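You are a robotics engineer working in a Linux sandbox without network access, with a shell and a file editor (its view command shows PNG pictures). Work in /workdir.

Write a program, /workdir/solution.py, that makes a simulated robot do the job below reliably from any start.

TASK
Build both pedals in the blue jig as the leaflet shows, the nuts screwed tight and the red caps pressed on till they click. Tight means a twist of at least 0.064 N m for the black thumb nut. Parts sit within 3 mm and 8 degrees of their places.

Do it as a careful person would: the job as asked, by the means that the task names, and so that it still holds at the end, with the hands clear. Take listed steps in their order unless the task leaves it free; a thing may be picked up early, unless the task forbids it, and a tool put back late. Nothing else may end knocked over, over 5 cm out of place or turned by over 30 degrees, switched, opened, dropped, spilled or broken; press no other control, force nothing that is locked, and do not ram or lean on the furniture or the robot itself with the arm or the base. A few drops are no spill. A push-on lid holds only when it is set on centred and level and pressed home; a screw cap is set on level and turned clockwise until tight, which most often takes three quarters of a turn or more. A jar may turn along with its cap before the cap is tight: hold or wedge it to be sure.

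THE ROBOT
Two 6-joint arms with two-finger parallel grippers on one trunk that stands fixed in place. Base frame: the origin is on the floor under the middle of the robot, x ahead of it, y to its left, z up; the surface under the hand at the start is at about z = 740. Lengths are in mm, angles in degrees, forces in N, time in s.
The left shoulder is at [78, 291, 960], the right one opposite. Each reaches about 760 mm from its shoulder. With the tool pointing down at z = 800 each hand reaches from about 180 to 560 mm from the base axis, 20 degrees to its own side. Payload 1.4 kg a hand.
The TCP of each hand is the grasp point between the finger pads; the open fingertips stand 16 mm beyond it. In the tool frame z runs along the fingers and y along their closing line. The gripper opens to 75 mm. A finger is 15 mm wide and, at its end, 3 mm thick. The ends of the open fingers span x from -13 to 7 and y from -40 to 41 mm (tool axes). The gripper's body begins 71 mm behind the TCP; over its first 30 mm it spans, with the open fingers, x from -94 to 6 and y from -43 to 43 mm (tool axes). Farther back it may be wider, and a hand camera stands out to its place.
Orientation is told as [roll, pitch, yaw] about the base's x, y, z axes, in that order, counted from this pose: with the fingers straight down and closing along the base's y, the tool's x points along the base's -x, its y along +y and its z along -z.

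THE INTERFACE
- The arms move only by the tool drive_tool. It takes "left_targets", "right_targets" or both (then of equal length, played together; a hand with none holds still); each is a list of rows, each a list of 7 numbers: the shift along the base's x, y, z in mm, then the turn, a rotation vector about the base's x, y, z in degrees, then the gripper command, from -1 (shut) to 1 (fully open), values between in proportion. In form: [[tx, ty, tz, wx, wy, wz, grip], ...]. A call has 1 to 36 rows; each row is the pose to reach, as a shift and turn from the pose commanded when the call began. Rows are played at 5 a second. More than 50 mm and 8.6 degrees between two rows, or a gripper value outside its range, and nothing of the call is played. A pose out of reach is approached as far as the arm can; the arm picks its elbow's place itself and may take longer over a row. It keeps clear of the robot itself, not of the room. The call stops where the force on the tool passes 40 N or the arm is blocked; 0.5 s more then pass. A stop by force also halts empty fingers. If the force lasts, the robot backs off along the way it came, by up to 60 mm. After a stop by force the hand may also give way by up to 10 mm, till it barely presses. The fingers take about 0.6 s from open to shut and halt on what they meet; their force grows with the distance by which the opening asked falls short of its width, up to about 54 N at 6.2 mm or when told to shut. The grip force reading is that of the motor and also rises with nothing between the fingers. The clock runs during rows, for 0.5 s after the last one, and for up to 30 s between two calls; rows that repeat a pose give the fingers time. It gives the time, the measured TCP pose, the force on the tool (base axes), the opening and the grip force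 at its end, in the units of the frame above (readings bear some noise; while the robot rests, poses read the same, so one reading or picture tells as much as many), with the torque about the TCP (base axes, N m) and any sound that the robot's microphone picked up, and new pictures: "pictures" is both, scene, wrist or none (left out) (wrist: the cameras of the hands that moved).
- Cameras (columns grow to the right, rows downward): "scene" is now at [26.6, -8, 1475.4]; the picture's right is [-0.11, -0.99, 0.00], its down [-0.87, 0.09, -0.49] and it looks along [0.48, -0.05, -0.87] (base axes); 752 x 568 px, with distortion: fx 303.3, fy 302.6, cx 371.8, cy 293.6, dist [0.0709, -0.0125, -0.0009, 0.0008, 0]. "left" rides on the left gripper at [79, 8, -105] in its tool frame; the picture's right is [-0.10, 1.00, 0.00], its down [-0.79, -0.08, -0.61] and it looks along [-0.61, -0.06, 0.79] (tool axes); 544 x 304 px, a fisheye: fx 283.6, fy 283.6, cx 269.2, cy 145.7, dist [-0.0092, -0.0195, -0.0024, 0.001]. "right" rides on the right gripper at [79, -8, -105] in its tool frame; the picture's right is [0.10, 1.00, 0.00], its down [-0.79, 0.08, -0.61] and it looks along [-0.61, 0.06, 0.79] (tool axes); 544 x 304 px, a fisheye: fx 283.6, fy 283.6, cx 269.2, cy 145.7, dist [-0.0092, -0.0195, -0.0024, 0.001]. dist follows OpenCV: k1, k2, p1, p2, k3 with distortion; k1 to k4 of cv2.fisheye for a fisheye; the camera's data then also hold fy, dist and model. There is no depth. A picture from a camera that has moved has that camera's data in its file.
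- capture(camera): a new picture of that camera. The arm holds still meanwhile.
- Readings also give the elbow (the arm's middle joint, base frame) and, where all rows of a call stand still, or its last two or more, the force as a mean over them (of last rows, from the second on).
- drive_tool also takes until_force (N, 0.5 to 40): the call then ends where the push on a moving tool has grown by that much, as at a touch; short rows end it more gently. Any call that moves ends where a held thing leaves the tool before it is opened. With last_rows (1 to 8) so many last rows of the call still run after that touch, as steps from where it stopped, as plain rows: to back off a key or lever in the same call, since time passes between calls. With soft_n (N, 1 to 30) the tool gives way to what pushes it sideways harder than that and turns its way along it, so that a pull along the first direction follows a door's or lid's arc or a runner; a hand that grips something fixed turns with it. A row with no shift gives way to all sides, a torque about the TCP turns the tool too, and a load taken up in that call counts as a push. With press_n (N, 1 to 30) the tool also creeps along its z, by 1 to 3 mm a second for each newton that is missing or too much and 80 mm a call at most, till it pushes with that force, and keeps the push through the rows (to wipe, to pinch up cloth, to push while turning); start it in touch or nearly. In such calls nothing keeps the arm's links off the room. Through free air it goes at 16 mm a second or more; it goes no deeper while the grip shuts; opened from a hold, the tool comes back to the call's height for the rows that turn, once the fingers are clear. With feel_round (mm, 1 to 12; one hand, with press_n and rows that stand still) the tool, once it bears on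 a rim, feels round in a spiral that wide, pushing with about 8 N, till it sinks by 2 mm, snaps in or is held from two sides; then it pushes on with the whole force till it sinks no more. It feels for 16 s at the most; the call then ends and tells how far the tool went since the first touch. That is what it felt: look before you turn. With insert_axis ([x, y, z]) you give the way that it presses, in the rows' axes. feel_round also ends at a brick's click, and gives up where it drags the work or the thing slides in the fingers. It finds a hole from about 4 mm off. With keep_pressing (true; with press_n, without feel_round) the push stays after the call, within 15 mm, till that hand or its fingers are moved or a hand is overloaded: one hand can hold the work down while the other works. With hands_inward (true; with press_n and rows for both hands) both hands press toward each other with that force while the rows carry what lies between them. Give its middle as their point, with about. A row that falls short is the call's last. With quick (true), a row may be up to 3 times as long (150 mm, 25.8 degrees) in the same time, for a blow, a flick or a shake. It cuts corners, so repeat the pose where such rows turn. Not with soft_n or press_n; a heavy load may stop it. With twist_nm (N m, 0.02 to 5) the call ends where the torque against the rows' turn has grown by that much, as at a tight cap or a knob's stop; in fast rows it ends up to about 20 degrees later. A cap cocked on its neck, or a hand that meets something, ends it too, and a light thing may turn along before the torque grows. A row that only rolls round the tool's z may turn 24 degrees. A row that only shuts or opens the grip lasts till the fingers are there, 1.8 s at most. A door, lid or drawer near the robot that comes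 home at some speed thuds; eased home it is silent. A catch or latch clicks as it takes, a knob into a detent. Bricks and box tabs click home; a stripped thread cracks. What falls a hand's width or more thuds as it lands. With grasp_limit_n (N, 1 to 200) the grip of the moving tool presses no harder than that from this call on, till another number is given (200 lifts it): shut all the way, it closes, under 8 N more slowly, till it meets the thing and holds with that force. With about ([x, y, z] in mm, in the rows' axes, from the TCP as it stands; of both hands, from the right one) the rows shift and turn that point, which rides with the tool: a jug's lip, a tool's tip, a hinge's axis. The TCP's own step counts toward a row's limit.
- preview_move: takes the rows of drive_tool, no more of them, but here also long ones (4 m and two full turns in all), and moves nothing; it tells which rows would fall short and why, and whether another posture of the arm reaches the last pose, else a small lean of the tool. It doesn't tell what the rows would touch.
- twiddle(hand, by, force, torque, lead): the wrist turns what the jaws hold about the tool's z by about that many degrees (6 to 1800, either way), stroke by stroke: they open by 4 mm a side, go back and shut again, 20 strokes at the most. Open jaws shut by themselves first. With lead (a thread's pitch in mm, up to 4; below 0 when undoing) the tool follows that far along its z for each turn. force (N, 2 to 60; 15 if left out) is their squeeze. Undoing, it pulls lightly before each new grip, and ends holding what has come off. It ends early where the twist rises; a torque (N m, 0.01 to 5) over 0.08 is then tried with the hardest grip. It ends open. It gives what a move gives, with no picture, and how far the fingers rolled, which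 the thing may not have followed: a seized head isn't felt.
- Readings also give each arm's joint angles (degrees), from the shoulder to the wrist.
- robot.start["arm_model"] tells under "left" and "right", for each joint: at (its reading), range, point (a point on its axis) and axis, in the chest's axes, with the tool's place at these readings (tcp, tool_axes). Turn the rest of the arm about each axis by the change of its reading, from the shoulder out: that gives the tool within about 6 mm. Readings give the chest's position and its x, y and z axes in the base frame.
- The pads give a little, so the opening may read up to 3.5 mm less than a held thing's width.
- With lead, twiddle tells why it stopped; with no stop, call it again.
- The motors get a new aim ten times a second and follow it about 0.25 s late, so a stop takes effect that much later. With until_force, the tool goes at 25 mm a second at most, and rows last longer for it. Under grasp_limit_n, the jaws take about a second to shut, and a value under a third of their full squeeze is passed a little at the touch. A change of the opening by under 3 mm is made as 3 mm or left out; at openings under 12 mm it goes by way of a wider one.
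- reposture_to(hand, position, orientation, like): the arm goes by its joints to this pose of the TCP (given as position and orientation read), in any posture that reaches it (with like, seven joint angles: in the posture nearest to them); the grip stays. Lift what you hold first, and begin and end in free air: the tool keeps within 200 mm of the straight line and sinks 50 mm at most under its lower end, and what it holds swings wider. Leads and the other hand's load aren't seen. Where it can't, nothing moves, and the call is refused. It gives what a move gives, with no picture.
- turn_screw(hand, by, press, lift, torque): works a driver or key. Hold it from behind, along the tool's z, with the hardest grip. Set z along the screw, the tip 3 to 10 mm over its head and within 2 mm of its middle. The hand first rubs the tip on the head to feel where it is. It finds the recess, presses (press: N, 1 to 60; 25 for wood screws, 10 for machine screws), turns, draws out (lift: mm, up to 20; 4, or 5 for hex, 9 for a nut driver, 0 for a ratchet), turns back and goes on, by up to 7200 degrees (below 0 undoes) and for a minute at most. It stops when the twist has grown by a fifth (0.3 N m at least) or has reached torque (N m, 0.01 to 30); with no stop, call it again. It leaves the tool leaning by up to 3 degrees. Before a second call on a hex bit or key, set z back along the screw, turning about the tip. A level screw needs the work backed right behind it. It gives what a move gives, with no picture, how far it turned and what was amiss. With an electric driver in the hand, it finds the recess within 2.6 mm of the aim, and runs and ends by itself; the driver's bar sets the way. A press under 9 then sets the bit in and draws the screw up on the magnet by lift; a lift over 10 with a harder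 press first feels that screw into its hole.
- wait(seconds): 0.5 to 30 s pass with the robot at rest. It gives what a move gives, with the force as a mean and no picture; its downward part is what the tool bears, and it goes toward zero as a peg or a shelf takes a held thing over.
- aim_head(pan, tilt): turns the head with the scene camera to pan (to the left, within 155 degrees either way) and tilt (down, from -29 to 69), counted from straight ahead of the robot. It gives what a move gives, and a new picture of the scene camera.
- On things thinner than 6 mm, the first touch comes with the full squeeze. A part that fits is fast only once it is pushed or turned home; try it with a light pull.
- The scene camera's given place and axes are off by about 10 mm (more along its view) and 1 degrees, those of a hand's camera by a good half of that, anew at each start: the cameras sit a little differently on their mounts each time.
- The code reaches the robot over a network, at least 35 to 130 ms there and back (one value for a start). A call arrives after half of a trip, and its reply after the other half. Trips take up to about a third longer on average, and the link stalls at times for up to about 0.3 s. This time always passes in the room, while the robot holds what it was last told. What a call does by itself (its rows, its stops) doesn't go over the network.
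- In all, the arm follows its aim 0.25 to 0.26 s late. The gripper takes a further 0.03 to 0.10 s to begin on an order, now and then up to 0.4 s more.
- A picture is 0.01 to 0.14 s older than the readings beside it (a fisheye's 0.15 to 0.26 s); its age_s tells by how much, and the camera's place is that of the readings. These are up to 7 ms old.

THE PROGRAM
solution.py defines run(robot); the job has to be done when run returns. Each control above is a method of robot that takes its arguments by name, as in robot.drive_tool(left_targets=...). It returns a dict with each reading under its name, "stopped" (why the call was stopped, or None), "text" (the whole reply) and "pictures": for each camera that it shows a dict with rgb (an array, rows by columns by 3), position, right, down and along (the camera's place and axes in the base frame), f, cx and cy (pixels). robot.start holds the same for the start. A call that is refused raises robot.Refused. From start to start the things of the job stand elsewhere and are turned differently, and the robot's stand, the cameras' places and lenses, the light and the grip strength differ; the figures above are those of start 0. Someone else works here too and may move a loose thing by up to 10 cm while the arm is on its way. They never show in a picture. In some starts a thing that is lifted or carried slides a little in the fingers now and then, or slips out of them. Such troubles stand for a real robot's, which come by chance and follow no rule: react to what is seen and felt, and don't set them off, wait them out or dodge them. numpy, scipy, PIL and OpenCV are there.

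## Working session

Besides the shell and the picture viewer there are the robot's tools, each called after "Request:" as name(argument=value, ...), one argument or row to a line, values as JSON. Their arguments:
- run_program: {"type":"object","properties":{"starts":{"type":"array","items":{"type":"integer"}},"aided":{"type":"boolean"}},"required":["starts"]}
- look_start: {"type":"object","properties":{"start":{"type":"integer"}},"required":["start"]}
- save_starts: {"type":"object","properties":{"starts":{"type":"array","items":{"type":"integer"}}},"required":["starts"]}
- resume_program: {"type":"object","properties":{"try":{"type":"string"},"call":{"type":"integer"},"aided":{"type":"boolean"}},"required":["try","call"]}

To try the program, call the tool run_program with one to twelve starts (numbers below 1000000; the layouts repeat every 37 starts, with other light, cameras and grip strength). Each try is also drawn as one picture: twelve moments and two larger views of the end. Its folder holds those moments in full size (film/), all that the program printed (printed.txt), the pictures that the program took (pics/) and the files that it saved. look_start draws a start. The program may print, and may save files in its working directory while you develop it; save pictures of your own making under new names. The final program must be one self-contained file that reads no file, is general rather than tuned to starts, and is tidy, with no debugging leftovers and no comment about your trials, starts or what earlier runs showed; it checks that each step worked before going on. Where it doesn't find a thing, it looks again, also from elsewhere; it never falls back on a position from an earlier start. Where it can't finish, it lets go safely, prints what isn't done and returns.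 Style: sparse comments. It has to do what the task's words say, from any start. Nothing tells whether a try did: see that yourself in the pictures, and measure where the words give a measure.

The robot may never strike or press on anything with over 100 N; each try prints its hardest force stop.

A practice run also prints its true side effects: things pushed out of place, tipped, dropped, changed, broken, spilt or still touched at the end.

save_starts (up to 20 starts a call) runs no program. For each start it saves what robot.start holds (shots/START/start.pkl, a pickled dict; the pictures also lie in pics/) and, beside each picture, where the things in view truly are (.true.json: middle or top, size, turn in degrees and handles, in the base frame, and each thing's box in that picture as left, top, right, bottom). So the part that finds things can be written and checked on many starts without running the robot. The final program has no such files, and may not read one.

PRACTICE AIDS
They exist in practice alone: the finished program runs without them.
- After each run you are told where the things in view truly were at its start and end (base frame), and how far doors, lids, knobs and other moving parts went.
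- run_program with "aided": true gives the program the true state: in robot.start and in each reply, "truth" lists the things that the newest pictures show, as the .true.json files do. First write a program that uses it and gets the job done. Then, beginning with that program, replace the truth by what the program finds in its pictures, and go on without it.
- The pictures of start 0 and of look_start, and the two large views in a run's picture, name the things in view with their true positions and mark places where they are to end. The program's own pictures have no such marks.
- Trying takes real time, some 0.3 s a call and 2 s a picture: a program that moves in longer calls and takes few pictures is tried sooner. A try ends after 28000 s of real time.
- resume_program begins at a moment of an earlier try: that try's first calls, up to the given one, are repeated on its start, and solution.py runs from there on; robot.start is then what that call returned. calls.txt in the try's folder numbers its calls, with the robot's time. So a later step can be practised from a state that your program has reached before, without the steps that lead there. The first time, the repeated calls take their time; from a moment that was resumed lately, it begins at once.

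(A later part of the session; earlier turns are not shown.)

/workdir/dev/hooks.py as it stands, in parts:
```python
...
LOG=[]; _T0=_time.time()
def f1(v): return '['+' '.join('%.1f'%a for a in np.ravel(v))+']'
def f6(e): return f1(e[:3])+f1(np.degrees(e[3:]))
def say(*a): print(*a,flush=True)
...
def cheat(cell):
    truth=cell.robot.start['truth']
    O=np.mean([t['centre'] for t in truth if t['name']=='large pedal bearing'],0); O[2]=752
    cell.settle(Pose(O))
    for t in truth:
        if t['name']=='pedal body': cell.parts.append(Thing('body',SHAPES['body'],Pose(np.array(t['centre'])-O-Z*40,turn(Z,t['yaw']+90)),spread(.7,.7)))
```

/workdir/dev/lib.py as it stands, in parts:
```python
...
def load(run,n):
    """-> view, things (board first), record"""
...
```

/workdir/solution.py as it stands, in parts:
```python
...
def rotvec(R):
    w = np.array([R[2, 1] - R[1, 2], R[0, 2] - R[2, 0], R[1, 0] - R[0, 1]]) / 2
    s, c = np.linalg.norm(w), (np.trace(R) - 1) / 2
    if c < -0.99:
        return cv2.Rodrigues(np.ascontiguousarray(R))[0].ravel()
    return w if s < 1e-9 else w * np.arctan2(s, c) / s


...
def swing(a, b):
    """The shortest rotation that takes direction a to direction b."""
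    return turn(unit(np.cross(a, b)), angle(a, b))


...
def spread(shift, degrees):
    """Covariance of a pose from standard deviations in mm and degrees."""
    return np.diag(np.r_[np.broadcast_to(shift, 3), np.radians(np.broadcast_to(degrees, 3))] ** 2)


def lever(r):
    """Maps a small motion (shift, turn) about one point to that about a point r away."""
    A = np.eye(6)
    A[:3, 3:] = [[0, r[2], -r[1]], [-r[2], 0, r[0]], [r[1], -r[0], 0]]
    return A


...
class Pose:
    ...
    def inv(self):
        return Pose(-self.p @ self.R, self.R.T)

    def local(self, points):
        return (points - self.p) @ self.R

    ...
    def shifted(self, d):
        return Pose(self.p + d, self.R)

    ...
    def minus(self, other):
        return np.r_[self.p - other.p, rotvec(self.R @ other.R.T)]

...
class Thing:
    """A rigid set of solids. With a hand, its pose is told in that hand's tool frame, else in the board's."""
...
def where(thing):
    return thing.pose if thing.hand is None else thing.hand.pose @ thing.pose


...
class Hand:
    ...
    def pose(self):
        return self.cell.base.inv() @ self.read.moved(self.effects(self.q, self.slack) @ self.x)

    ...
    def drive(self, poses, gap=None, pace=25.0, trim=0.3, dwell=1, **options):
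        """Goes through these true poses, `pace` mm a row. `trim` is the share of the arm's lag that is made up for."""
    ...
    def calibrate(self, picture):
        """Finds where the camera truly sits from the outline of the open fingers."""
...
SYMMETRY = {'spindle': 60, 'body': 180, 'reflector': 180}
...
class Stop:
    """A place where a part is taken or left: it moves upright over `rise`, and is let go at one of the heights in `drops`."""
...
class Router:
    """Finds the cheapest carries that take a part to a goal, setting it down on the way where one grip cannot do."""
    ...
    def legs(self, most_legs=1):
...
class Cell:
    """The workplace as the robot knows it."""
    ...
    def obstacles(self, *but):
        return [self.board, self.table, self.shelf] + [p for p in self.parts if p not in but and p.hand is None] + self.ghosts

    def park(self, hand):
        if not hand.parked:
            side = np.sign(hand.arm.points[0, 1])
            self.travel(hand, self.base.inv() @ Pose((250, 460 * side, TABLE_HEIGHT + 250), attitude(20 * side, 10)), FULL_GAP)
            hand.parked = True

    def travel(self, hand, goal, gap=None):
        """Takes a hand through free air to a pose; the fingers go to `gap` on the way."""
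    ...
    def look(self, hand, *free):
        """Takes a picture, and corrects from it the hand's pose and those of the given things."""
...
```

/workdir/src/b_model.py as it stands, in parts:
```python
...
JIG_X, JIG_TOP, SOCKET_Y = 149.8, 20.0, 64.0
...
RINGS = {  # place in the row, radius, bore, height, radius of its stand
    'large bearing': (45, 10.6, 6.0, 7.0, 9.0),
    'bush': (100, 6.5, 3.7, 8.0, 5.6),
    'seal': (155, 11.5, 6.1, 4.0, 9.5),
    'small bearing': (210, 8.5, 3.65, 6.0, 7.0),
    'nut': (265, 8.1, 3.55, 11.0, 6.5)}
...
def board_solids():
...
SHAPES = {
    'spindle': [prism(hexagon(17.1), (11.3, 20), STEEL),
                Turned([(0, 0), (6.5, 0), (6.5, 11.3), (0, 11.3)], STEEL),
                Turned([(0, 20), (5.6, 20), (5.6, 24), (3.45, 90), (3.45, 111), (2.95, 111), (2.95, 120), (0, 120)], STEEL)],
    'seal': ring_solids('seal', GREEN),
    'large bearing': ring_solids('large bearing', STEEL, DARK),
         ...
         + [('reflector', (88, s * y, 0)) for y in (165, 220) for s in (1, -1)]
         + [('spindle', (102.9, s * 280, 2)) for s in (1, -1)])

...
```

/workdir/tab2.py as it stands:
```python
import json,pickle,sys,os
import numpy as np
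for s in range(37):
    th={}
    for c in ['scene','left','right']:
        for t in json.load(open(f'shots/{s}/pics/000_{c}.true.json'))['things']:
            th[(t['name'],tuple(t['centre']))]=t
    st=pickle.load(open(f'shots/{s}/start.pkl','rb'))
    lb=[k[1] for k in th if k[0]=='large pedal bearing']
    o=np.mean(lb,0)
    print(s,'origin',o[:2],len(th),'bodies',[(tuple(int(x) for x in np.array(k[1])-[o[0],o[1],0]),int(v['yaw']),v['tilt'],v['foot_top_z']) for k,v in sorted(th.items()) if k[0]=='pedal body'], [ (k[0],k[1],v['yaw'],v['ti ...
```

View /workdir/pics/a.png

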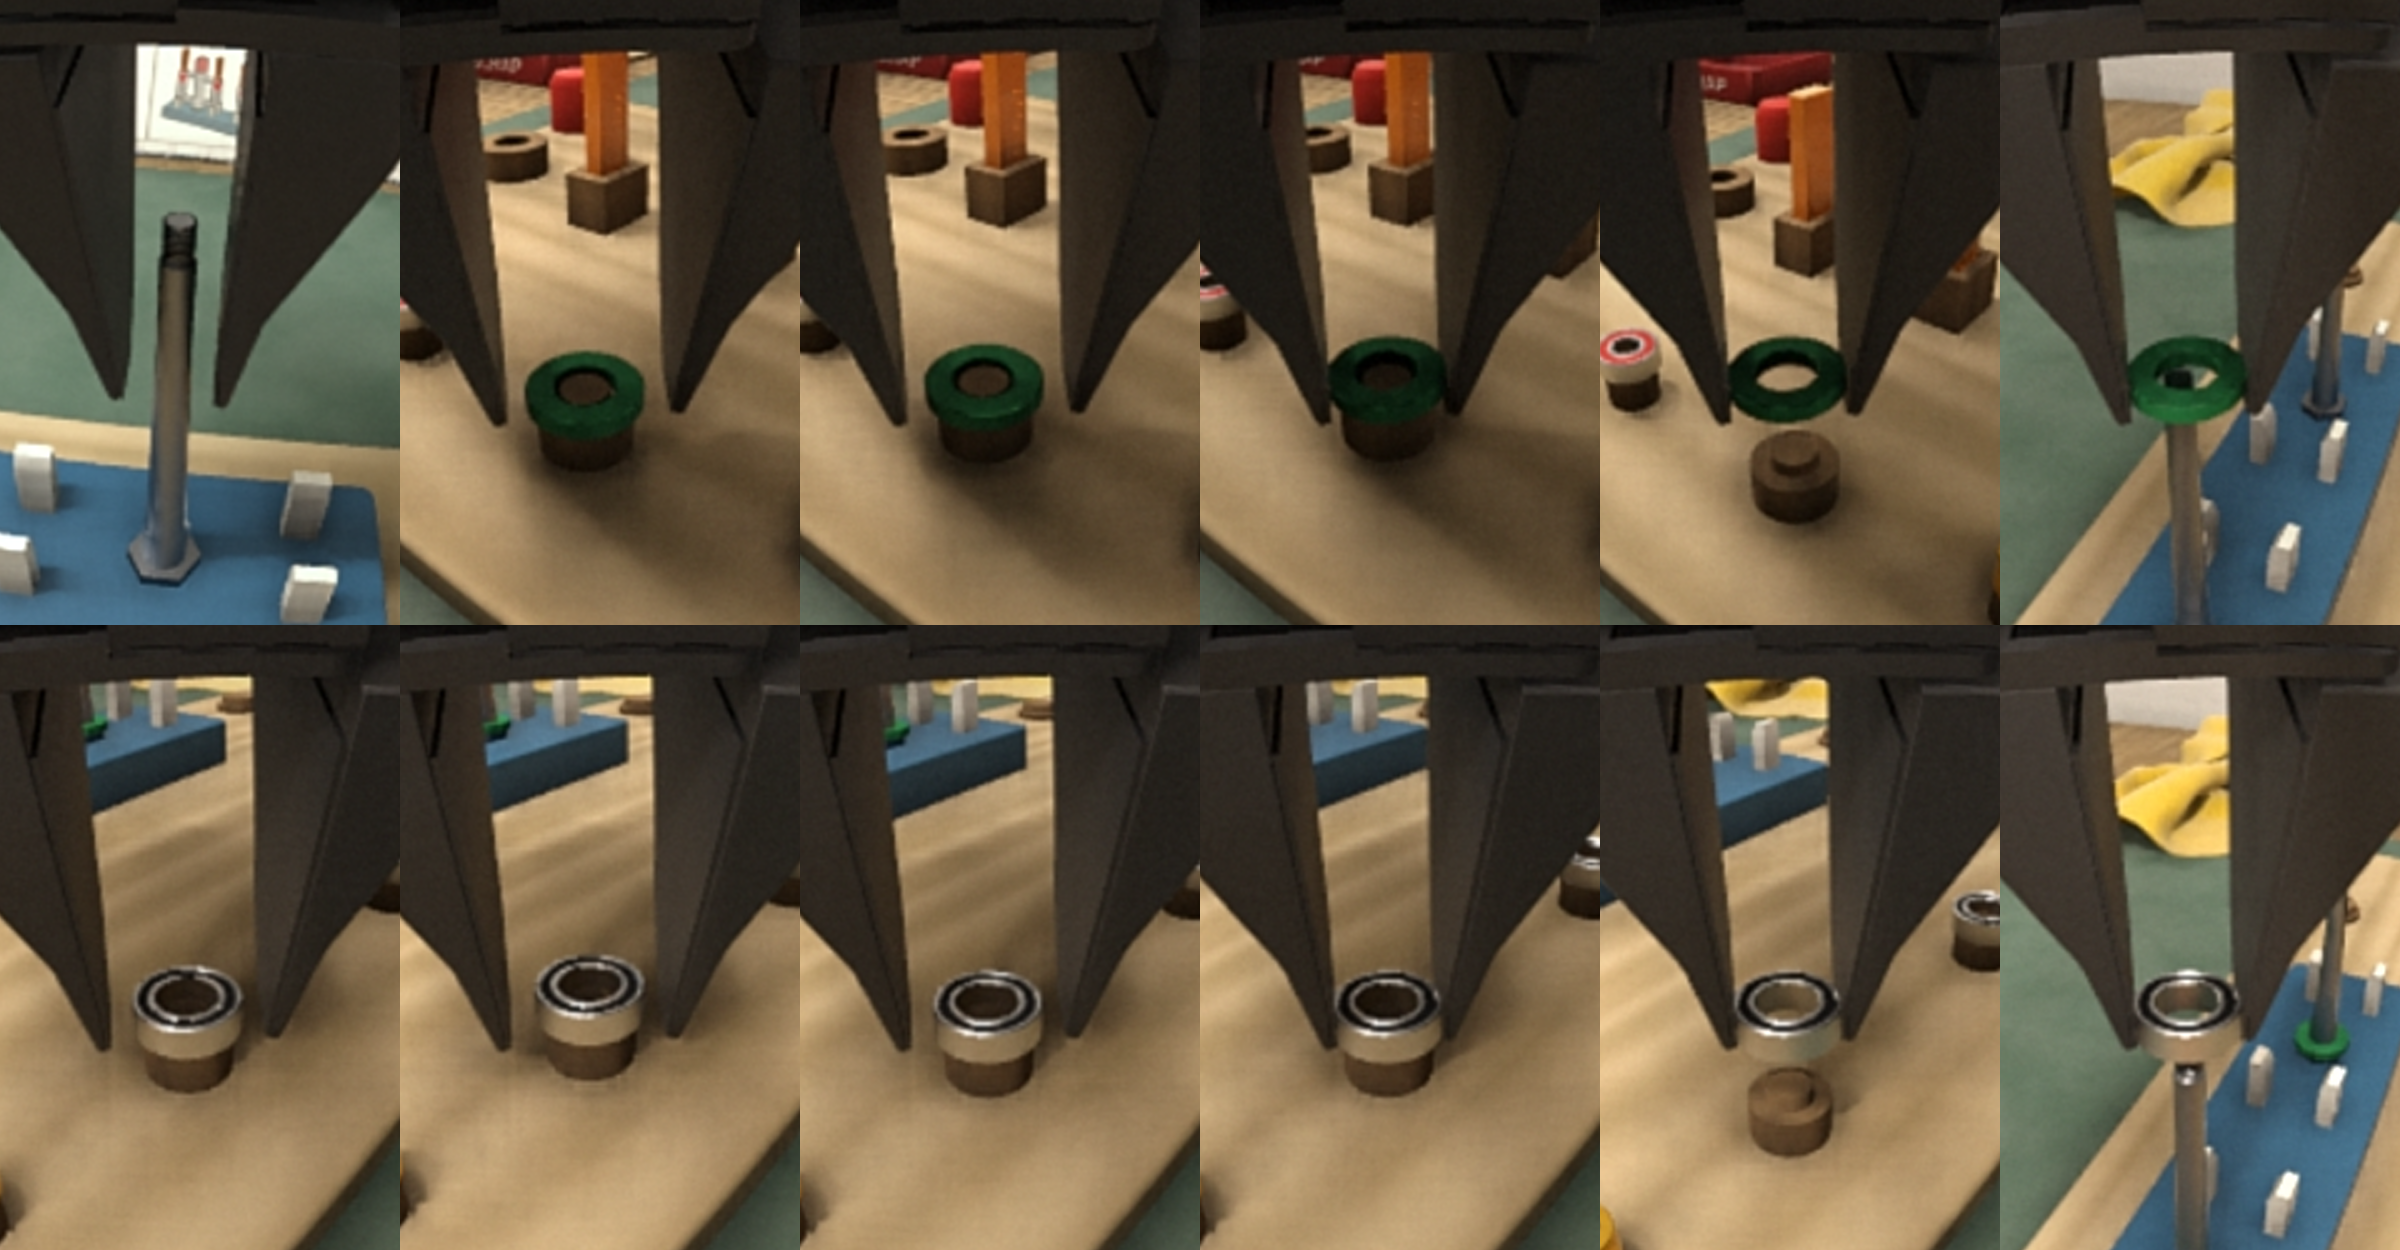

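View /workdir/pics/leaf0.png

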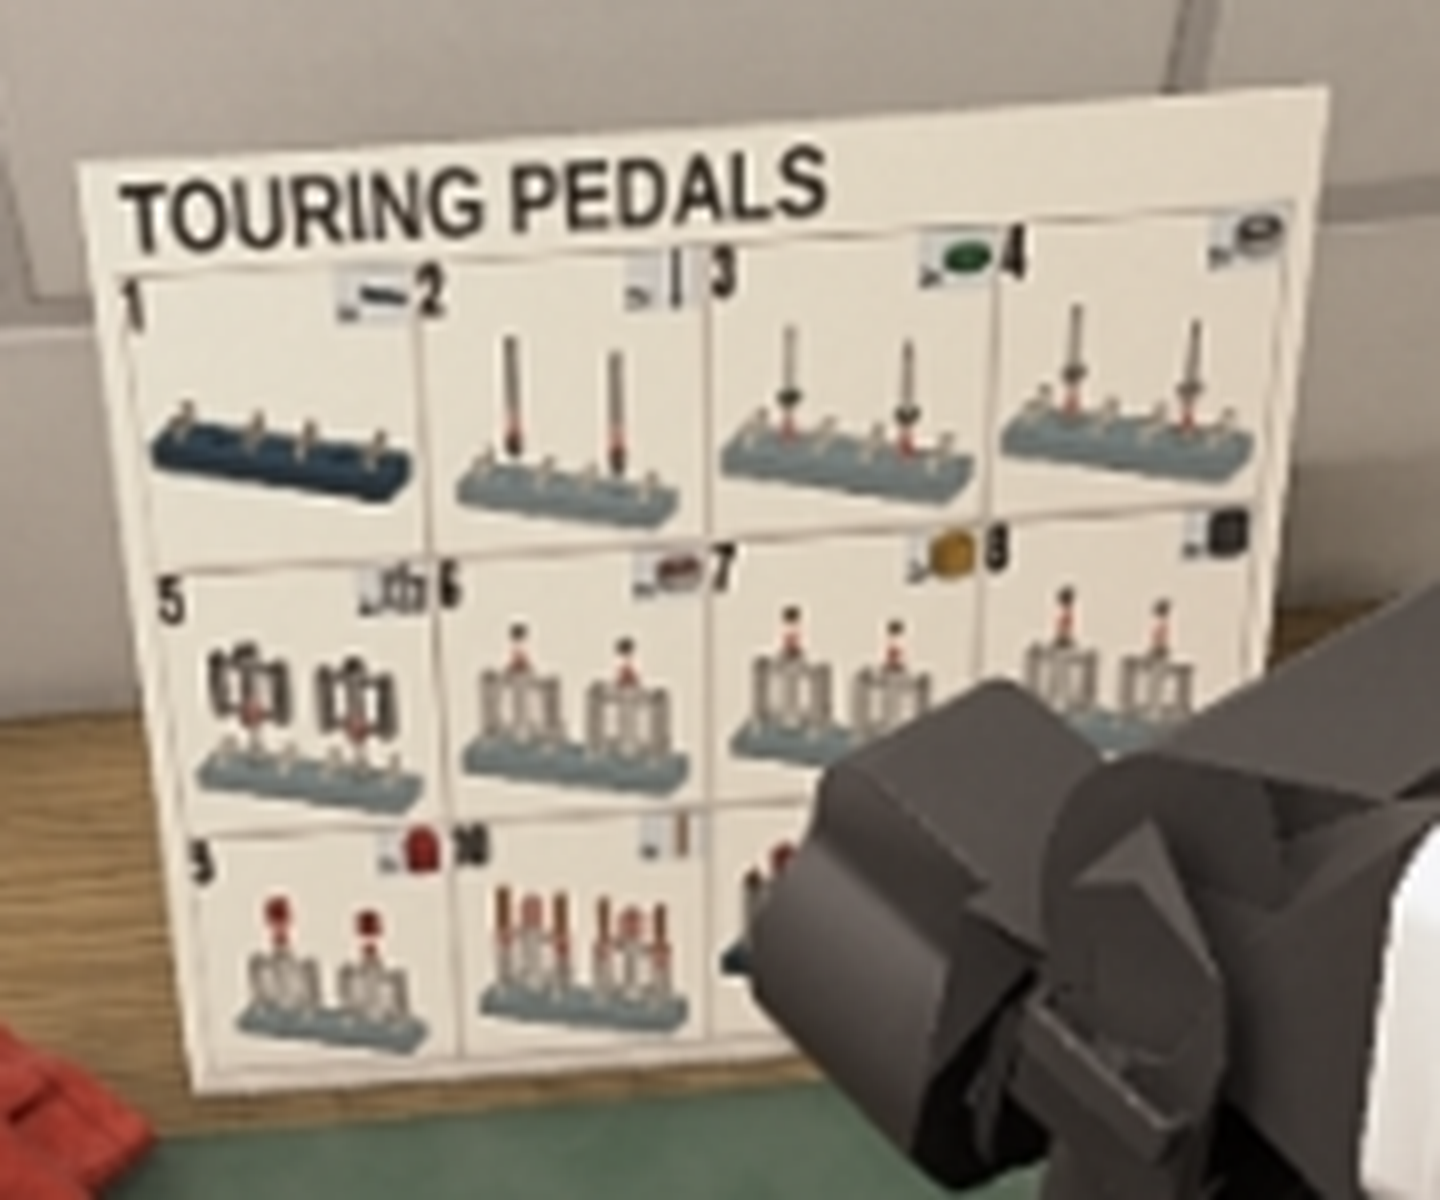

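```bash
cd /workdir; python3 tab2.py | cut -c1-170
```

```text
0 origin [332. -25.] 16 bodies [((48, -182, 792), -99, 0, [752.0, 832.0]), ((180, 215, 796), -90, 0, [756.0, 836.0])] []
1 origin [332. -75.] 16 bodies [((-11, -313, 792), -11, 0, [752.0, 832.0]), ((204, 282, 792), 7, 0, [752.0, 832.0])] []
2 origin [432.  75.] 16 bodies [((-72, -249, 780), 70, 0, [740.0, 820.0]), ((279, 295, 754), -90, 89, [739.0, 768.0])] []
3 origin [382. -25.] 16 bodies [((-68, -42, 780), -106, 0, [740.0, 820.0]), ((264, 35, 753), -92, 90, [740.0, 766.0])] []
4 origin [332.  25.] 16 bodies [((155, -181, 793), 140, 7, [748.0, 838.0]), ((180, 215, 796), -90, 0, [756.0, 836.0])] []
5 origin [282. -75.] 16 bodies [((162, 274, 792), -126, 0, [752.0, 832.0]), ((240, -30, 780), -85, 0, [740.0, 820.0])] []
6 origin [282. -25.] 16 bodies [((58, -289, 792), 104, 0, [752.0, 832.0]), ((260, 322, 753), 123, 90, [740.0, 766.0])] []
7 origin [232. -75.] 16 bodies [((-9, -375, 764), 179, 74, [740.0, 788.0]), ((58, 310, 792), -99, 0, [752.0, 832.0])] []
8 origin [382. -75.] 16 bodies [((116, -340, 780), -17, 0, [740.0, 820.0]), ((264, 228, 756), 122, 95, [736.0, 776.0])] []
9 origin [382.  25.] 16 bodies [((174, -252, 792), 14, 0, [752.0, 832.0]), ((265, 190, 756), -128, 95, [736.0, 776.0])] []
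10 origin [282. -25.] 16 bodies [((30, -348, 780), -176, 0, [740.0, 820.0]), ((142, 249, 772), 51, 81, [749.0, 796.0])] [('pedal spindle', (383.0, 258.0, 814.0), -89.0, 3
11 origin [382.  25.] 16 bodies [((20, -331, 780), 180, 0, [740.0, 820.0]), ((281, 20, 753), 86, 90, [740.0, 766.0])] []
12 origin [332.  25.] 16 bodies [((130, 193, 792), 99, 0, [752.0, 832.0]), ((243, -161, 780), -104, 0, [740.0, 820.0])] []
13 origin [282.  25.] 16 bodies [((46, 147, 792), 92, 0, [752.0, 832.0]), ((150, -301, 792), 75, 0, [752.0, 832.0])] []
14 origin [332. -25.] 16 bodies [((243, -206, 783), 39, 9, [736.0, 829.0]), ((266, 273, 757), 121, 96, [737.0, 776.0])] []
15 origin [432. -25.] 16 bodies [((146, -359, 756), -27, 95, [736.0, 776.0]), ((216, 143, 766), -162, 90, [737.0, 795.0])] []
16 origin [382. -25.] 16 bodies [((34, -373, 764), 168, 74, [738.0, 789.0]), ((216, 274, 792), 36, 0, [752.0, 832.0])] []
17 origin [282. -75.] 16 bodies [((175, 265, 792), 41, 0, [752.0, 832.0]), ((270, -172, 756), 125, 94, [736.0, 775.0])] []
18 origin [332. -75.] 16 bodies [((189, 250, 792), 111, 0, [752.0, 832.0]), ((191, -181, 792), -29, 0, [752.0, 832.0])] []
19 origin [382.  25.] 16 bodies [((55, -39, 792), -109, 0, [752.0, 832.0]), ((215, 150, 792), 90, 0, [752.0, 832.0])] []
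20 origin [332. -25.] 16 bodies [((46, -40, 792), 98, 0, [752.0, 832.0]), ((160, 231, 792), -178, 0, [752.0, 832.0])] []
21 origin [332. -25.] 16 bodies [((50, -307, 792), 69, 0, [752.0, 832.0]), ((151, 203, 793), 177, 7, [748.0, 838.0])] []
22 origin [432. -25.] 16 bodies [((180, -215, 796), -90, 0, [756.0, 836.0]), ((206, 274, 792), 32, 0, [752.0, 832.0])] []
23 origin [ 282. -125.] 16 bodies [((181, -290, 792), -156, 0, [752.0, 832.0]), ((270, 89, 753), 70, 90, [740.0, 766.0])] []
24 origin [382.  25.] 16 bodies [((187, -257, 793), 120, 7, [748.0, 838.0]), ((241, 227, 783), -170, 9, [736.0, 829.0])] []
25 origin [432.  25.] 16 bodies [((238, 183, 783), 151, 9, [736.0, 830.0]), ((270, -167, 753), -85, 90, [737.0, 769.0])] []
26 origin [432. -25.] 16 bodies [((-74, -228, 780), 104, 0, [740.0, 820.0]), ((186, 269, 792), -120, 0, [752.0, 832.0])] []
27 origin [332. -75.] 16 bodies [((30, -346, 780), 176, 0, [740.0, 820.0]), ((242, 212, 780), 103, 0, [740.0, 820.0])] []
28 origin [332. -25.] 16 bodies [((159, -186, 793), -54, 7, [748.0, 838.0]), ((204, 260, 792), 11, 0, [752.0, 832.0])] []
29 origin [382.  25.] 16 bodies [((124, -334, 780), 5, 0, [740.0, 820.0]), ((217, 250, 792), 136, 0, [752.0, 832.0])] []
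30 origin [432. -75.] 16 bodies [((150, 214, 793), -143, 4, [750.0, 836.0]), ((195, -170, 792), -177, 0, [752.0, 832.0])] []
31 origin [432. -75.] 16 bodies [((183, -287, 792), -58, 0, [752.0, 832.0]), ((188, 310, 792), 115, 0, [752.0, 832.0])] []
32 origin [ 432. -125.] 16 bodies [((167, -254, 792), 1, 0, [752.0, 832.0]), ((216, 273, 792), 59, 0, [752.0, 832.0])] []
33 origin [432. -25.] 16 bodies [((183, 262, 792), 113, 0, [752.0, 832.0]), ((263, -164, 756), -46, 95, [736.0, 777.0])] []
34 origin [382.  25.] 16 bodies [((153, 286, 792), 103, 0, [752.0, 832.0]), ((182, -265, 793), 72, 6, [749.0, 837.0])] []
35 origin [382.  75.] 16 bodies [((147, -204, 792), 47, 0, [752.0, 832.0]), ((211, 224, 792), -101, 0, [752.0, 832.0])] []
36 origin [ 382. -125.] 16 bodies [((57, 90, 792), -102, 0, [752.0, 832.0]), ((76, -45, 792), 83, 0, [752.0, 832.0])] []
```

```bash
cd /workdir; cat >> dev/hooks.py <<'E'
class Counted:
    def __init__(s,robot,n=0,start=None): s._r=robot; s.n=n; s.start=start or robot.start; s.Refused=robot.Refused
    def __getattr__(s,name):
        f=getattr(s._r,name)
        def call(**k):
            s.n+=1; s.last=f(**k); return s.last
        return call
import io as _io, sys as _sys
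class _P(pickle.Pickler):
    def persistent_id(s,o):
        if isinstance(o,Counted): return ('robot',)
        if isinstance(o,type) and globals().get(o.__name__) is o: return ('class',o.__name__)
        if isinstance(o,list):
            for k,v in SHAPES.items():
                if o is v: return ('shape',k)
    def reducer_override(s,o):
        if isinstance(o,(Block,Turned)): o.outlines={}
        if isinstance(o,Hand): o.shapes={}
        return NotImplemented
def checkpoint(c,extra=None):
    n=c.robot.n
    with open('state_%03d.pkl'%n,'wb') as f: _P(f).dump((n,len(LOG),c,extra))
    say('== checkpoint',n,'t %.0f'%c.robot.last['time'],'real %.0f'%(_time.time()-_T0))
def restore(robot):
    import base64,zlib
    r=Counted(robot)
    class U(pickle.Unpickler):
        def persistent_load(s,p): return r if p[0]=='robot' else globals()[p[1]] if p[0]=='class' else SHAPES[p[1]]
    r.n,k,c,extra=U(_io.BytesIO(zlib.decompress(base64.b64decode(STATE)))).load()
    LOG.extend(range(k)); r.last=robot.start
    c.board=Thing('board',board_solids())
    for p in c.parts: p.skin=Thing(p.kind,p.solids).skin
    return c,extra
E
cat > mk.sh <<'E'
#!/bin/bash
# mk.sh [dev|final] [main file] [state file]
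cd /workdir
if [ "$1" = final ]; then cat src/[a-z]_*.py | grep -v '#DEV' > solution.py
else cat src/[a-y]_*.py dev/hooks.py ${2:-src/z_run.py} > solution.py
 if [ -n "$3" ]; then python3 -c "import zlib,base64,sys; print('STATE=%r'%base64.b64encode(zlib.compress(open('$3','rb').read())))" >> solution.py; else echo "STATE=None" >> solution.py; fi
fi
python3 -m py_compile solution.py && wc -l solution.py
E
cat > dev/x2.py <<'E'


SQUEEZE = {'seal': 12, 'cap': 20}
def hd(R): return round(np.degrees(np.arctan2(-R[0,1],R[1,1]))),round(np.degrees(np.arctan2(-R[2,0],-R[2,2])))
def st(hand,r=None): return 'gap %.1f F%s lag%s %s'%(hand.gap,f1(hand.force),f1(hand.read.minus(hand.sent)[:3]),(r['stopped'] or '') if r else '')+(' '.join(l for l in r['text'].split('\n') if 'sound' in l or 'hear' in l) if r else '')
def pick(c,thing,leg):
    hand,grip=leg.hand,leg.grip
    for o in c.hands:
        if o is not hand: c.park(o)
    thing.pose=leg.source
    held=grip.pose
    c.travel(hand,(thing.pose@held).shifted(Z*30),grip.opening)
    c.look(hand,thing)
    for k in range(4):
        g=thing.pose@held
        hand.drive([g.shifted(Z*22),g] if k==0 else [g],pace=8,trim=.3 if k==0 else .8)
        c.look(hand,thing); e=hand.pose.minus(thing.pose@held); say('  at grasp',f6(e))
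        if np.linalg.norm(e[:3])<1.3: break
    r=hand.drive([],0,dwell=7,trim=0,grasp_limit_n=SQUEEZE.get(thing.kind,30)); say('  shut',st(hand,r),r[hand.side+'_grip_force'])
    c.look(hand,thing)
    thing.pose=hand.pose.inv()@thing.pose; thing.hand=hand; hand.load=thing
    A=lever(thing.pose.p-thing.pose@grip.point); thing.cov=A@spread((.6,.3,.6),(1,2,1))@A.T
    r=hand.drive([hand.pose.shifted(Z*(20 if thing.kind in RINGS else 30))],pace=8); say('  lifted',st(hand,r))
def tool_for(thing,leg,target):
    if thing.kind in SYMMETRY: return target@thing.pose.inv()
    R=(leg.target@leg.grip.pose).R; R=swing(R@thing.pose.axis,target.axis)@R
    return Pose(target.p-R@thing.pose.p,R)
def place(c,thing,leg,heights,guide=None,release=True):
    hand=leg.hand; free=[thing]+([guide] if guide else [])
    def tgt(z):
        if guide is None: return leg.target.shifted(Z*z)
        return Pose(guide.pose@(0,0,leg.target.p[2]+z-guide.pose.p[2]),swing(Z,guide.pose.axis)@leg.target.R)
    if heights[0][0]>=leg.stop.rise-2: c.travel(hand,tool_for(thing,leg,tgt(leg.stop.rise+8))); c.look(hand,*free)
    for z,tries,tol in heights:
        for k in range(max(tries,1)):
            r=hand.drive([tool_for(thing,leg,tgt(z))],pace=4,trim=.8 if k else .2)
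            if tries: c.look(hand,*free)
            e=where(thing).minus(tgt(z)); say('  z',z,'err',f6(e),st(hand,r))
            if np.hypot(*e[:2])<tol: break
    if not release: return
    thing.pose=where(thing); thing.hand=hand.load=None
    r=hand.drive([],leg.grip.opening,dwell=5,trim=0); say('  open',st(hand,r))
    thing.pose=Pose(tgt(0).p,tgt(0).R); thing.cov=spread((.3,.3,1.5),1)
    hand.drive([hand.pose.shifted(Z*max(30,leg.stop.rise-leg.drop+10))],pace=12)
    c.look(hand,*free); say('  lies',f1(thing.pose.p),f1(np.degrees(rotvec(thing.pose.R))))
def do(c,kind,s,z,rise,drops,heights,guide=None,y=0,release=True):
    th=max([p for p in c.parts if p.kind==kind and not getattr(p,'done',0)],key=lambda p:p.pose.p[1]*s)
    leg,=Router(c,th,c.obstacles(th),Stop(th.pose,15),[Stop(Pose((JIG_X,s*64+y,z)),rise,drops)]).legs()
    say(kind,s,leg.hand.side,hd((leg.source@leg.grip.pose).R),hd((leg.target@leg.grip.pose).R),leg.drop,f1(leg.grip.point),f1(leg.grip.pose.local(leg.grip.point)))
    pick(c,th,leg); place(c,th,leg,[h for h in heights if h[0]>leg.drop]+[(leg.drop,1,9)],guide,release); th.done=1
    return th,leg
E
cat dev/x2.py > dev/x3.py; cat >> dev/x3.py <<'E'
def run(robot):
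    c=Cell(Counted(robot)); cheat(c)
    for h in c.hands: say('cal',h.calibrate(robot.start['pictures'][h.side]))
    S={}
    for s in(1,-1):
        S[s],_=do(c,'spindle',s,4,22,(0,),[(21,4,.7),(12,1,.5),(7,2,.7),(3,0,9)])
        A=lever(-Z*10); S[s].cov=A@spread(.2,.7)@A.T
    checkpoint(c,S)
    for s in(1,-1): do(c,'seal',s,24,104,np.arange(0,50,4.),[(104,3,1.5),(90,0,9)],S[s])
    for s in(1,-1): do(c,'large bearing',s,28,100,np.arange(0,50,4.),[(100,3,1.5),(86,0,9)],S[s])
    checkpoint(c,S)
    for s in(1,-1): do(c,'body',s,28,100,(0,),[(100,3,1.5),(80,0,9),(40,0,9),(16,3,.8),(9,2,.6),(4,0,9)],S[s])
    checkpoint(c,S)
    for s in(1,-1): do(c,'small bearing',s,102,24,np.arange(0,14,1.),[(24,4,.5),(18,1,9),(11,1,9)],S[s])
    checkpoint(c,S)
    for s in(1,-1): do(c,'bush',s,108,18,np.arange(0,14,1.),[(18,4,.5),(12,1,9),(5,1,9)],S[s])
    checkpoint(c,S)
E
sed -i "s/('spindle', (102.9, s \* 280, 2))/('spindle', (102.9, s * 280, 2))/" src/b_model.py; ./mk.sh dev dev/x3.py
```

```text
1257 solution.py
```

Request:
run_program(
  starts=[0],
  aided=true,
)

```text
start 0: the program crashed; ended at 69 s after 58 calls; force stops 0; side effects: none; picture: runs/009_start0/film.png
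truly, at the start (base frame, mm): pedal spindle middle [435.0, 255.0, 814.0], turned -90.0 degrees; green shaft seal middle [332.0, 130.0, 764.0], turned -90.0 degrees; large pedal bearing middle [332.0, 20.0, 765.0], turned -90.0 degrees; pedal body middle [512.0, 190.0, 796.0], turned -90.0 degrees; small pedal bearing middle [332.0, 185.0, 765.0], turned -90.0 degrees; brass bush middle [332.0, 75.0, 766.0], turned -90.0 degrees; amber reflector middle [420.0, 140.0, 782.0], turned -90.0 degrees; amber reflector middle [420.0, 195.0, 782.0], turned -90.0 degrees; pedal spindle middle [435.0, -305.0, 814.0], turned -90.0 degrees; green shaft seal middle [332.0, -180.0, 764.0], turned -90.0 degrees; large pedal bearing middle [332.0, -70.0, 765.0], turned -90.0 degrees; pedal body middle [380.0, -207.0, 792.0], turned -99.0 degrees; small pedal bearing middle [332.0, -235.0, 765.0], turned -90.0 degrees; brass bush middle [332.0, -125.0, 766.0], turned -90.0 degrees; amber reflector middle [420.0, -190.0, 782.0], turned -90.0 degrees; amber reflector middle [420.0, -245.0, 782.0], turned -90.0 degrees
truly, at the end (base frame, mm): pedal spindle middle [482.0, 39.0, 816.0], turned -150.0 degrees; green shaft seal middle [332.0, 130.0, 764.0], turned -90.0 degrees; large pedal bearing middle [332.0, 20.0, 765.0], turned -90.0 degrees; pedal body middle [512.0, 190.0, 796.0], turned -90.0 degrees; small pedal bearing middle [332.0, 185.0, 765.0], turned -90.0 degrees; brass bush middle [332.0, 75.0, 766.0], turned -90.0 degrees; amber reflector middle [420.0, 140.0, 782.0], turned -90.0 degrees; amber reflector middle [420.0, 195.0, 782.0], turned -90.0 degrees; pedal spindle middle [482.0, -89.0, 816.0], turned -91.0 degrees; green shaft seal middle [332.0, -180.0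, 764.0], turned -90.0 degrees; large pedal bearing middle [332.0, -70.0, 765.0], turned -90.0 degrees; pedal body middle [380.0, -207.0, 792.0], turned -99.0 degrees; small pedal bearing middle [332.0, -235.0, 765.0], turned -90.0 degrees; brass bush middle [332.0, -125.0, 766.0], turned -90.0 degrees; amber reflector middle [420.0, -190.0, 782.0], turned -90.0 degrees; amber reflector middle [420.0, -245.0, 782.0], turned -90.0 degrees
1 0.49 d[0.0 0.0 -0.0][-0.1 0.2 0.0]
  at grasp [-0.2 -0.8 -0.7][0.1 -0.2 -0.0]
  shut gap 7.7 F[-0.5 -1.2 0.3] lag[-0.1 0.3 -0.6]  35.3
  #15 r 863 0.72 e[-0.1 -0.0 -0.1][-0.0 -0.0 0.0] | spindle 123 0.44 d[-0.1 0.5 -0.0][1.3 -0.1 -0.0]
  lifted gap 7.7 F[1.5 0.7 -0.8] lag[0.6 -0.9 -1.4] 
  #16 r 707 0.68 e[-3.5 1.9 0.6][-0.3 -0.3 0.0] | spindle 92 0.46 d[0.1 0.2 0.2][-0.4 -0.1 0.0]
  #17 r 765 0.66 e[-0.8 -1.3 -1.4][-0.0 0.1 -0.1] | spindle 122 0.47 d[0.0 0.1 -0.0][-0.1 -0.1 -0.1]
  z 21 err [-0.2 -1.8 -0.1][0.0 0.2 0.2] gap 7.7 F[-5.5 -3.3 0.0] lag[0.8 -0.6 1.2] 
  #18 r 776 0.67 e[0.8 -1.1 -0.2][-0.0 -0.1 -0.2] | spindle 124 0.47 d[-0.1 -0.0 0.1][0.1 -0.2 -0.0]
  z 21 err [0.6 -1.3 -0.6][-0.1 -0.0 0.1] gap 7.7 F[-3.4 -2.2 -0.6] lag[0.0 -0.5 -0.4] 
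  #19 r 781 0.67 e[0.0 -0.1 -0.3][-0.1 0.0 0.0] | spindle 123 0.46 d[-0.0 0.1 -0.0][-0.0 -0.1 -0.1]
  z 21 err [-0.5 1.1 -0.8][0.0 -0.1 0.3] gap 7.7 F[-2.4 -1.9 -1.0] lag[-0.5 1.0 -0.6] 
  #20 r 781 0.67 e[-0.4 0.5 0.1][-0.0 -0.0 0.1] | spindle 123 0.45 d[-0.1 -0.0 0.1][-0.0 -0.2 -0.1]
  z 21 err [-0.3 1.2 0.2][0.1 -0.1 0.1] gap 7.7 F[-3.2 -2.1 -1.1] lag[-0.2 0.9 0.2] 
  #21 r 786 0.63 e[0.4 -0.5 0.1][-0.0 0.0 -0.1] | spindle 114 0.41 d[0.1 0.1 -0.1][-0.0 0.1 -0.1]
  z 12 err [0.2 0.6 2.4][0.1 -0.1 0.1] gap 7.7 F[-0.7 -0.2 0.1] lag[-0.2 0.8 2.1] 
  #22 r 795 0.63 e[-0.1 -0.4 -0.1][-0.0 0.1 -0.1] | spindle 116 0.31 d[-0.0 -0.0 0.0][-0.1 0.0 -0.1]
  z 7 err [-0.3 0.3 0.9][0.1 -0.1 0.2] gap 7.7 F[-0.3 1.0 1.1] lag[-0.4 0.8 0.9] 
  z 3 err [-0.0 0.5 1.0][0.2 -0.1 0.1] gap 7.7 F[-0.4 0.0 0.7] lag[-0.1 0.1 0.9] 
  #23 r 821 0.62 e[-0.0 -0.3 -0.2][-0.0 0.1 -0.0] | spindle 99 0.23 d[-0.3 -0.3 0.2][0.2 -0.3 -0.0]
  z 0 err [0.2 -0.2 -0.0][-0.2 -0.2 -0.4] gap 7.7 F[-2.4 -2.0 -0.1] lag[-0.3 0.9 0.3] 
  open gap 17.8 F[-2.2 -0.7 0.3] lag[-0.1 0.7 -0.0] 
  #24 r 729 0.66 e[-0.7 -0.0 -1.4][-0.0 0.3 -0.0] | spindle 123 0.51 d[-0.0 -0.0 0.0][-0.1 0.1 0.0]
  lies [149.8 -64.0 4.0] [-0.1 0.1 0.0]
Traceback (most recent call last):
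  File "solution.py", line 1247, in run
    checkpoint(c,S)
    ~~~~~~~~~~^^^^^
  File "solution.py", line 1178, in checkpoint
    say('== checkpoint',n,'t %.0f'%c.robot.last['time'],'real %.0f'%(_time.time()-_T0))
                                   ~~~~~~~~~~~~^^^^^^^^
KeyError: 'time'
```

```bash
cd /workdir; sed -i "s/'t %.0f'%c.robot.last\['time'\]/'t %.0f'%c.robot.time/; s/s.n+=1; s.last=f(\*\*k); return s.last/s.n+=1; s.last=f(**k); s.time=s.last.get('time',s.time); return s.last/; s/s._r=robot; s.n=n;/s._r=robot; s.time=0; s.n=n;/" dev/hooks.py
cat dev/x2.py > dev/x3.py; cat >> dev/x3.py <<'E'
def run(robot):
    c,S=restore(robot)
    for s in(1,-1): do(c,'seal',s,24,104,np.arange(0,50,4.),[(104,3,1.5),(90,0,9)],S[s])
    for s in(1,-1): do(c,'large bearing',s,28,100,np.arange(0,50,4.),[(100,3,1.5),(86,0,9)],S[s])
    checkpoint(c,S)
    for s in(1,-1): do(c,'body',s,28,100,(0,),[(100,3,1.5),(80,0,9),(40,0,9),(16,3,.8),(9,2,.6),(4,0,9)],S[s])
    checkpoint(c,S)
    for s in(1,-1): do(c,'small bearing',s,102,24,np.arange(0,14,1.),[(24,4,.5),(18,1,9),(11,1,9)],S[s])
    checkpoint(c,S)
    for s in(1,-1): do(c,'bush',s,108,18,np.arange(0,14,1.),[(18,4,.5),(12,1,9),(5,1,9)],S[s])
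    checkpoint(c,S)
E
ls runs/009_start0/state*; tail -2 runs/009_start0/calls.txt; ./mk.sh dev dev/x3.py runs/009_start0/state_058.pkl; ls -la solution.py
```

```text
runs/009_start0/state_058.pkl
57 68.7 s drive_tool
58 68.7 s capture
1251 solution.py
-rw-r--r-- 1 agent agent 126985 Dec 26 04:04 solution.py
```

Request:
resume_program(
  try="009_start0",
  call=58,
  aided=true,
)

```text
start 0: the program ran to its end; ended at 442 s after 240 calls; force stops 0; side effects: none; picture: runs/010_start0/film.png
truly, at the start (base frame, mm): pedal spindle middle [435.0, 255.0, 814.0], turned -90.0 degrees; green shaft seal middle [332.0, 130.0, 764.0], turned -90.0 degrees; large pedal bearing middle [332.0, 20.0, 765.0], turned -90.0 degrees; pedal body middle [512.0, 190.0, 796.0], turned -90.0 degrees; small pedal bearing middle [332.0, 185.0, 765.0], turned -90.0 degrees; brass bush middle [332.0, 75.0, 766.0], turned -90.0 degrees; amber reflector middle [420.0, 140.0, 782.0], turned -90.0 degrees; amber reflector middle [420.0, 195.0, 782.0], turned -90.0 degrees; pedal spindle middle [435.0, -305.0, 814.0], turned -90.0 degrees; green shaft seal middle [332.0, -180.0, 764.0], turned -90.0 degrees; large pedal bearing middle [332.0, -70.0, 765.0], turned -90.0 degrees; pedal body middle [380.0, -207.0, 792.0], turned -99.0 degrees; small pedal bearing middle [332.0, -235.0, 765.0], turned -90.0 degrees; brass bush middle [332.0, -125.0, 766.0], turned -90.0 degrees; amber reflector middle [420.0, -190.0, 782.0], turned -90.0 degrees; amber reflector middle [420.0, -245.0, 782.0], turned -90.0 degrees
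truly, at the end (base frame, mm): pedal spindle middle [482.0, 39.0, 816.0], turned -150.0 degrees; pedal body middle [482.0, 39.0, 820.0], turned -90.0 degrees; small pedal bearing middle [482.0, 39.0, 863.0], turned -127.0 degrees; brass bush middle [443.0, 62.0, 759.0], turned -1.0 degrees; amber reflector middle [420.0, 140.0, 782.0], turned -90.0 degrees; amber reflector middle [420.0, 195.0, 782.0], turned -90.0 degrees; pedal spindle middle [482.0, -89.0, 816.0], turned -90.0 degrees; green shaft seal middle [482.0, -89.0, 778.0], turned -47.0 degrees; pedal body middle [482.0, -89.0, 820.0], turned -90.0 degrees; small pedal bearing middle [482.0, -89.0, 857.0], turned -54.0 degrees; brass bush middle [485.0, -91.0, 875.0], turned -104.0 degrees; amber reflector middle [420.0, -190.0, 782.0], turned -90.0 degrees; amber reflector middle [420.0, -245.0, 782.0], turned -90.0 degrees; black thumb nut middle [332.0, 240.0, 767.0], turned -90.0 degrees; red dust cap middle [497.0, 275.0, 766.0], turned -19.0 degrees; black thumb nut middle [332.0, -290.0, 767.0], turned -90.0 degrees
74 d[0.0 0.0 0.0][0.0 0.0 -0.0] | spindle 3 0.04 d[-0.0 -0.0 -0.0][-0.0 0.0 -0.0]
  z 11.0 err [-0.6 -1.4 1.1][-0.4 0.2 -0.5] gap 12.0 F[-3.1 3.4 -0.4] lag[-0.1 -0.9 1.2] 
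  open gap 21.8 F[0.0 0.1 -0.8] lag[0.0 -1.2 1.0] heard: thud
  #113 l 774 0.40 e[-3.2 2.8 -3.4][0.7 1.1 0.1] | bush 28 0.00 d[0.0 0.0 0.0][0.0 0.0 0.0] | spindle 16 0.04 d[0.0 0.0 -0.0][0.1 -0.0 0.0]
  lies [143.8 61.6 107.8] [1.4 -3.5 0.0]
bush -1 right (0, 15) (0, 15) 6.0 [0.0 0.0 4.0] [0.3 0.0 8.4]
  #114 r 958 0.73 e[0.3 0.7 0.8][-0.2 0.0 0.2] | bush 41 0.82 d[0.1 0.1 0.0][-0.1 0.1 0.0]
  #115 r 804 0.78 e[0.3 0.1 0.7][-0.1 0.1 -0.0] | bush 42 0.68 d[0.1 -0.1 0.0][-0.1 0.2 -0.0]
  at grasp [-0.6 -0.3 2.0][-0.2 -0.2 0.0]
  #116 r 778 0.77 e[0.4 -1.5 0.1][-0.0 -0.0 -0.2] | bush 43 0.63 d[-0.1 0.2 -0.1][-0.0 -0.1 0.0]
  at grasp [0.0 -1.5 -0.4][-0.0 -0.1 -0.3]
  #117 r 803 0.76 e[-0.2 -0.7 -0.6][-0.1 0.1 -0.1] | bush 42 0.65 d[0.1 -0.0 0.1][0.1 0.2 -0.0]
  at grasp [0.6 -0.5 -0.7][-0.1 -0.2 -0.1]
  shut gap 12.0 F[-1.1 -2.2 2.7] lag[1.6 0.1 0.1]  25.9
  #118 r 825 0.76 e[-0.0 0.2 0.1][0.0 -0.0 0.1] | bush 28 0.38 d[0.1 0.1 0.0][-0.1 0.2 0.0]
  lifted gap 12.0 F[0.3 0.6 -1.6] lag[0.3 -0.7 -0.4] 
  #119 r 958 0.50 e[-0.4 0.6 0.3][0.1 -0.2 0.1] | bush 29 0.81 d[0.0 0.0 0.2][0.1 -0.5 -0.0] | spindle 19 0.16 d[-0.0 0.2 -0.0][1.6 0.1 -0.0]
  #120 r 1022 0.51 e[0.1 -0.1 0.1][-0.1 -0.1 -0.0] | bush 28 0.68 d[0.0 0.1 0.0][0.2 0.3 -0.1] | spindle 9 0.38 d[-0.0 -0.0 0.0][-0.1 0.0 0.0]
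  z 18 err [0.5 -0.3 -1.1][-0.3 0.2 0.1] gap 12.0 F[-1.8 0.0 0.1] lag[0.6 -0.1 -1.0] 
  #121 r 1020 0.50 e[0.0 -0.1 -0.5][-0.1 -0.0 -0.0] | bush 28 0.60 d[0.0 -0.0 0.0][0.2 0.4 -0.1] | spindle 8 0.36 d[0.0 -0.0 -0.0][-0.1 -0.0 -0.0]
  z 18 err [0.5 0.1 -1.8][-0.1 0.6 0.2] gap 12.0 F[2.8 1.4 0.1] lag[0.5 0.5 -1.3] 
  #122 r 1022 0.52 e[0.5 -0.3 0.7][0.1 -0.2 -0.0] | bush 28 0.51 d[-0.0 0.0 0.0][0.1 0.4 -0.0] | spindle 7 0.35 d[-0.0 -0.1 0.0][-0.7 0.1 0.0]
  z 12 err [0.3 -1.4 2.9][0.8 0.0 0.2] gap 12.0 F[4.2 1.7 4.1] lag[0.3 -0.7 2.3] 
  #123 r 1000 0.41 e[-2.5 -3.8 1.2][1.3 -1.9 0.1] | bush 29 0.57 d[-0.0 -0.1 0.0][0.1 0.4 -0.0] | spindle 5 0.40 d[-0.0 0.1 -0.0][0.5 0.1 0.0]
  z 6.0 err [0.5 -0.1 8.8][1.5 -2.2 0.3] gap 12.0 F[2.8 1.2 11.0] lag[2.8 2.5 7.3] 
  open gap 22.1 F[-0.2 0.0 1.3] lag[0.4 1.8 1.8] 
  #124 r 855 0.47 e[7.6 5.9 0.3][-0.4 0.9 -0.1] | bush 28 0.00 d[0.0 0.0 0.0][-0.0 0.0 0.0] | spindle 17 0.00 d[0.0 0.0 0.0][-0.0 0.0 0.0]
  lies [150.2 -66.4 108.0] [1.3 0.3 0.0]
== checkpoint 298 t 442 real 692
```

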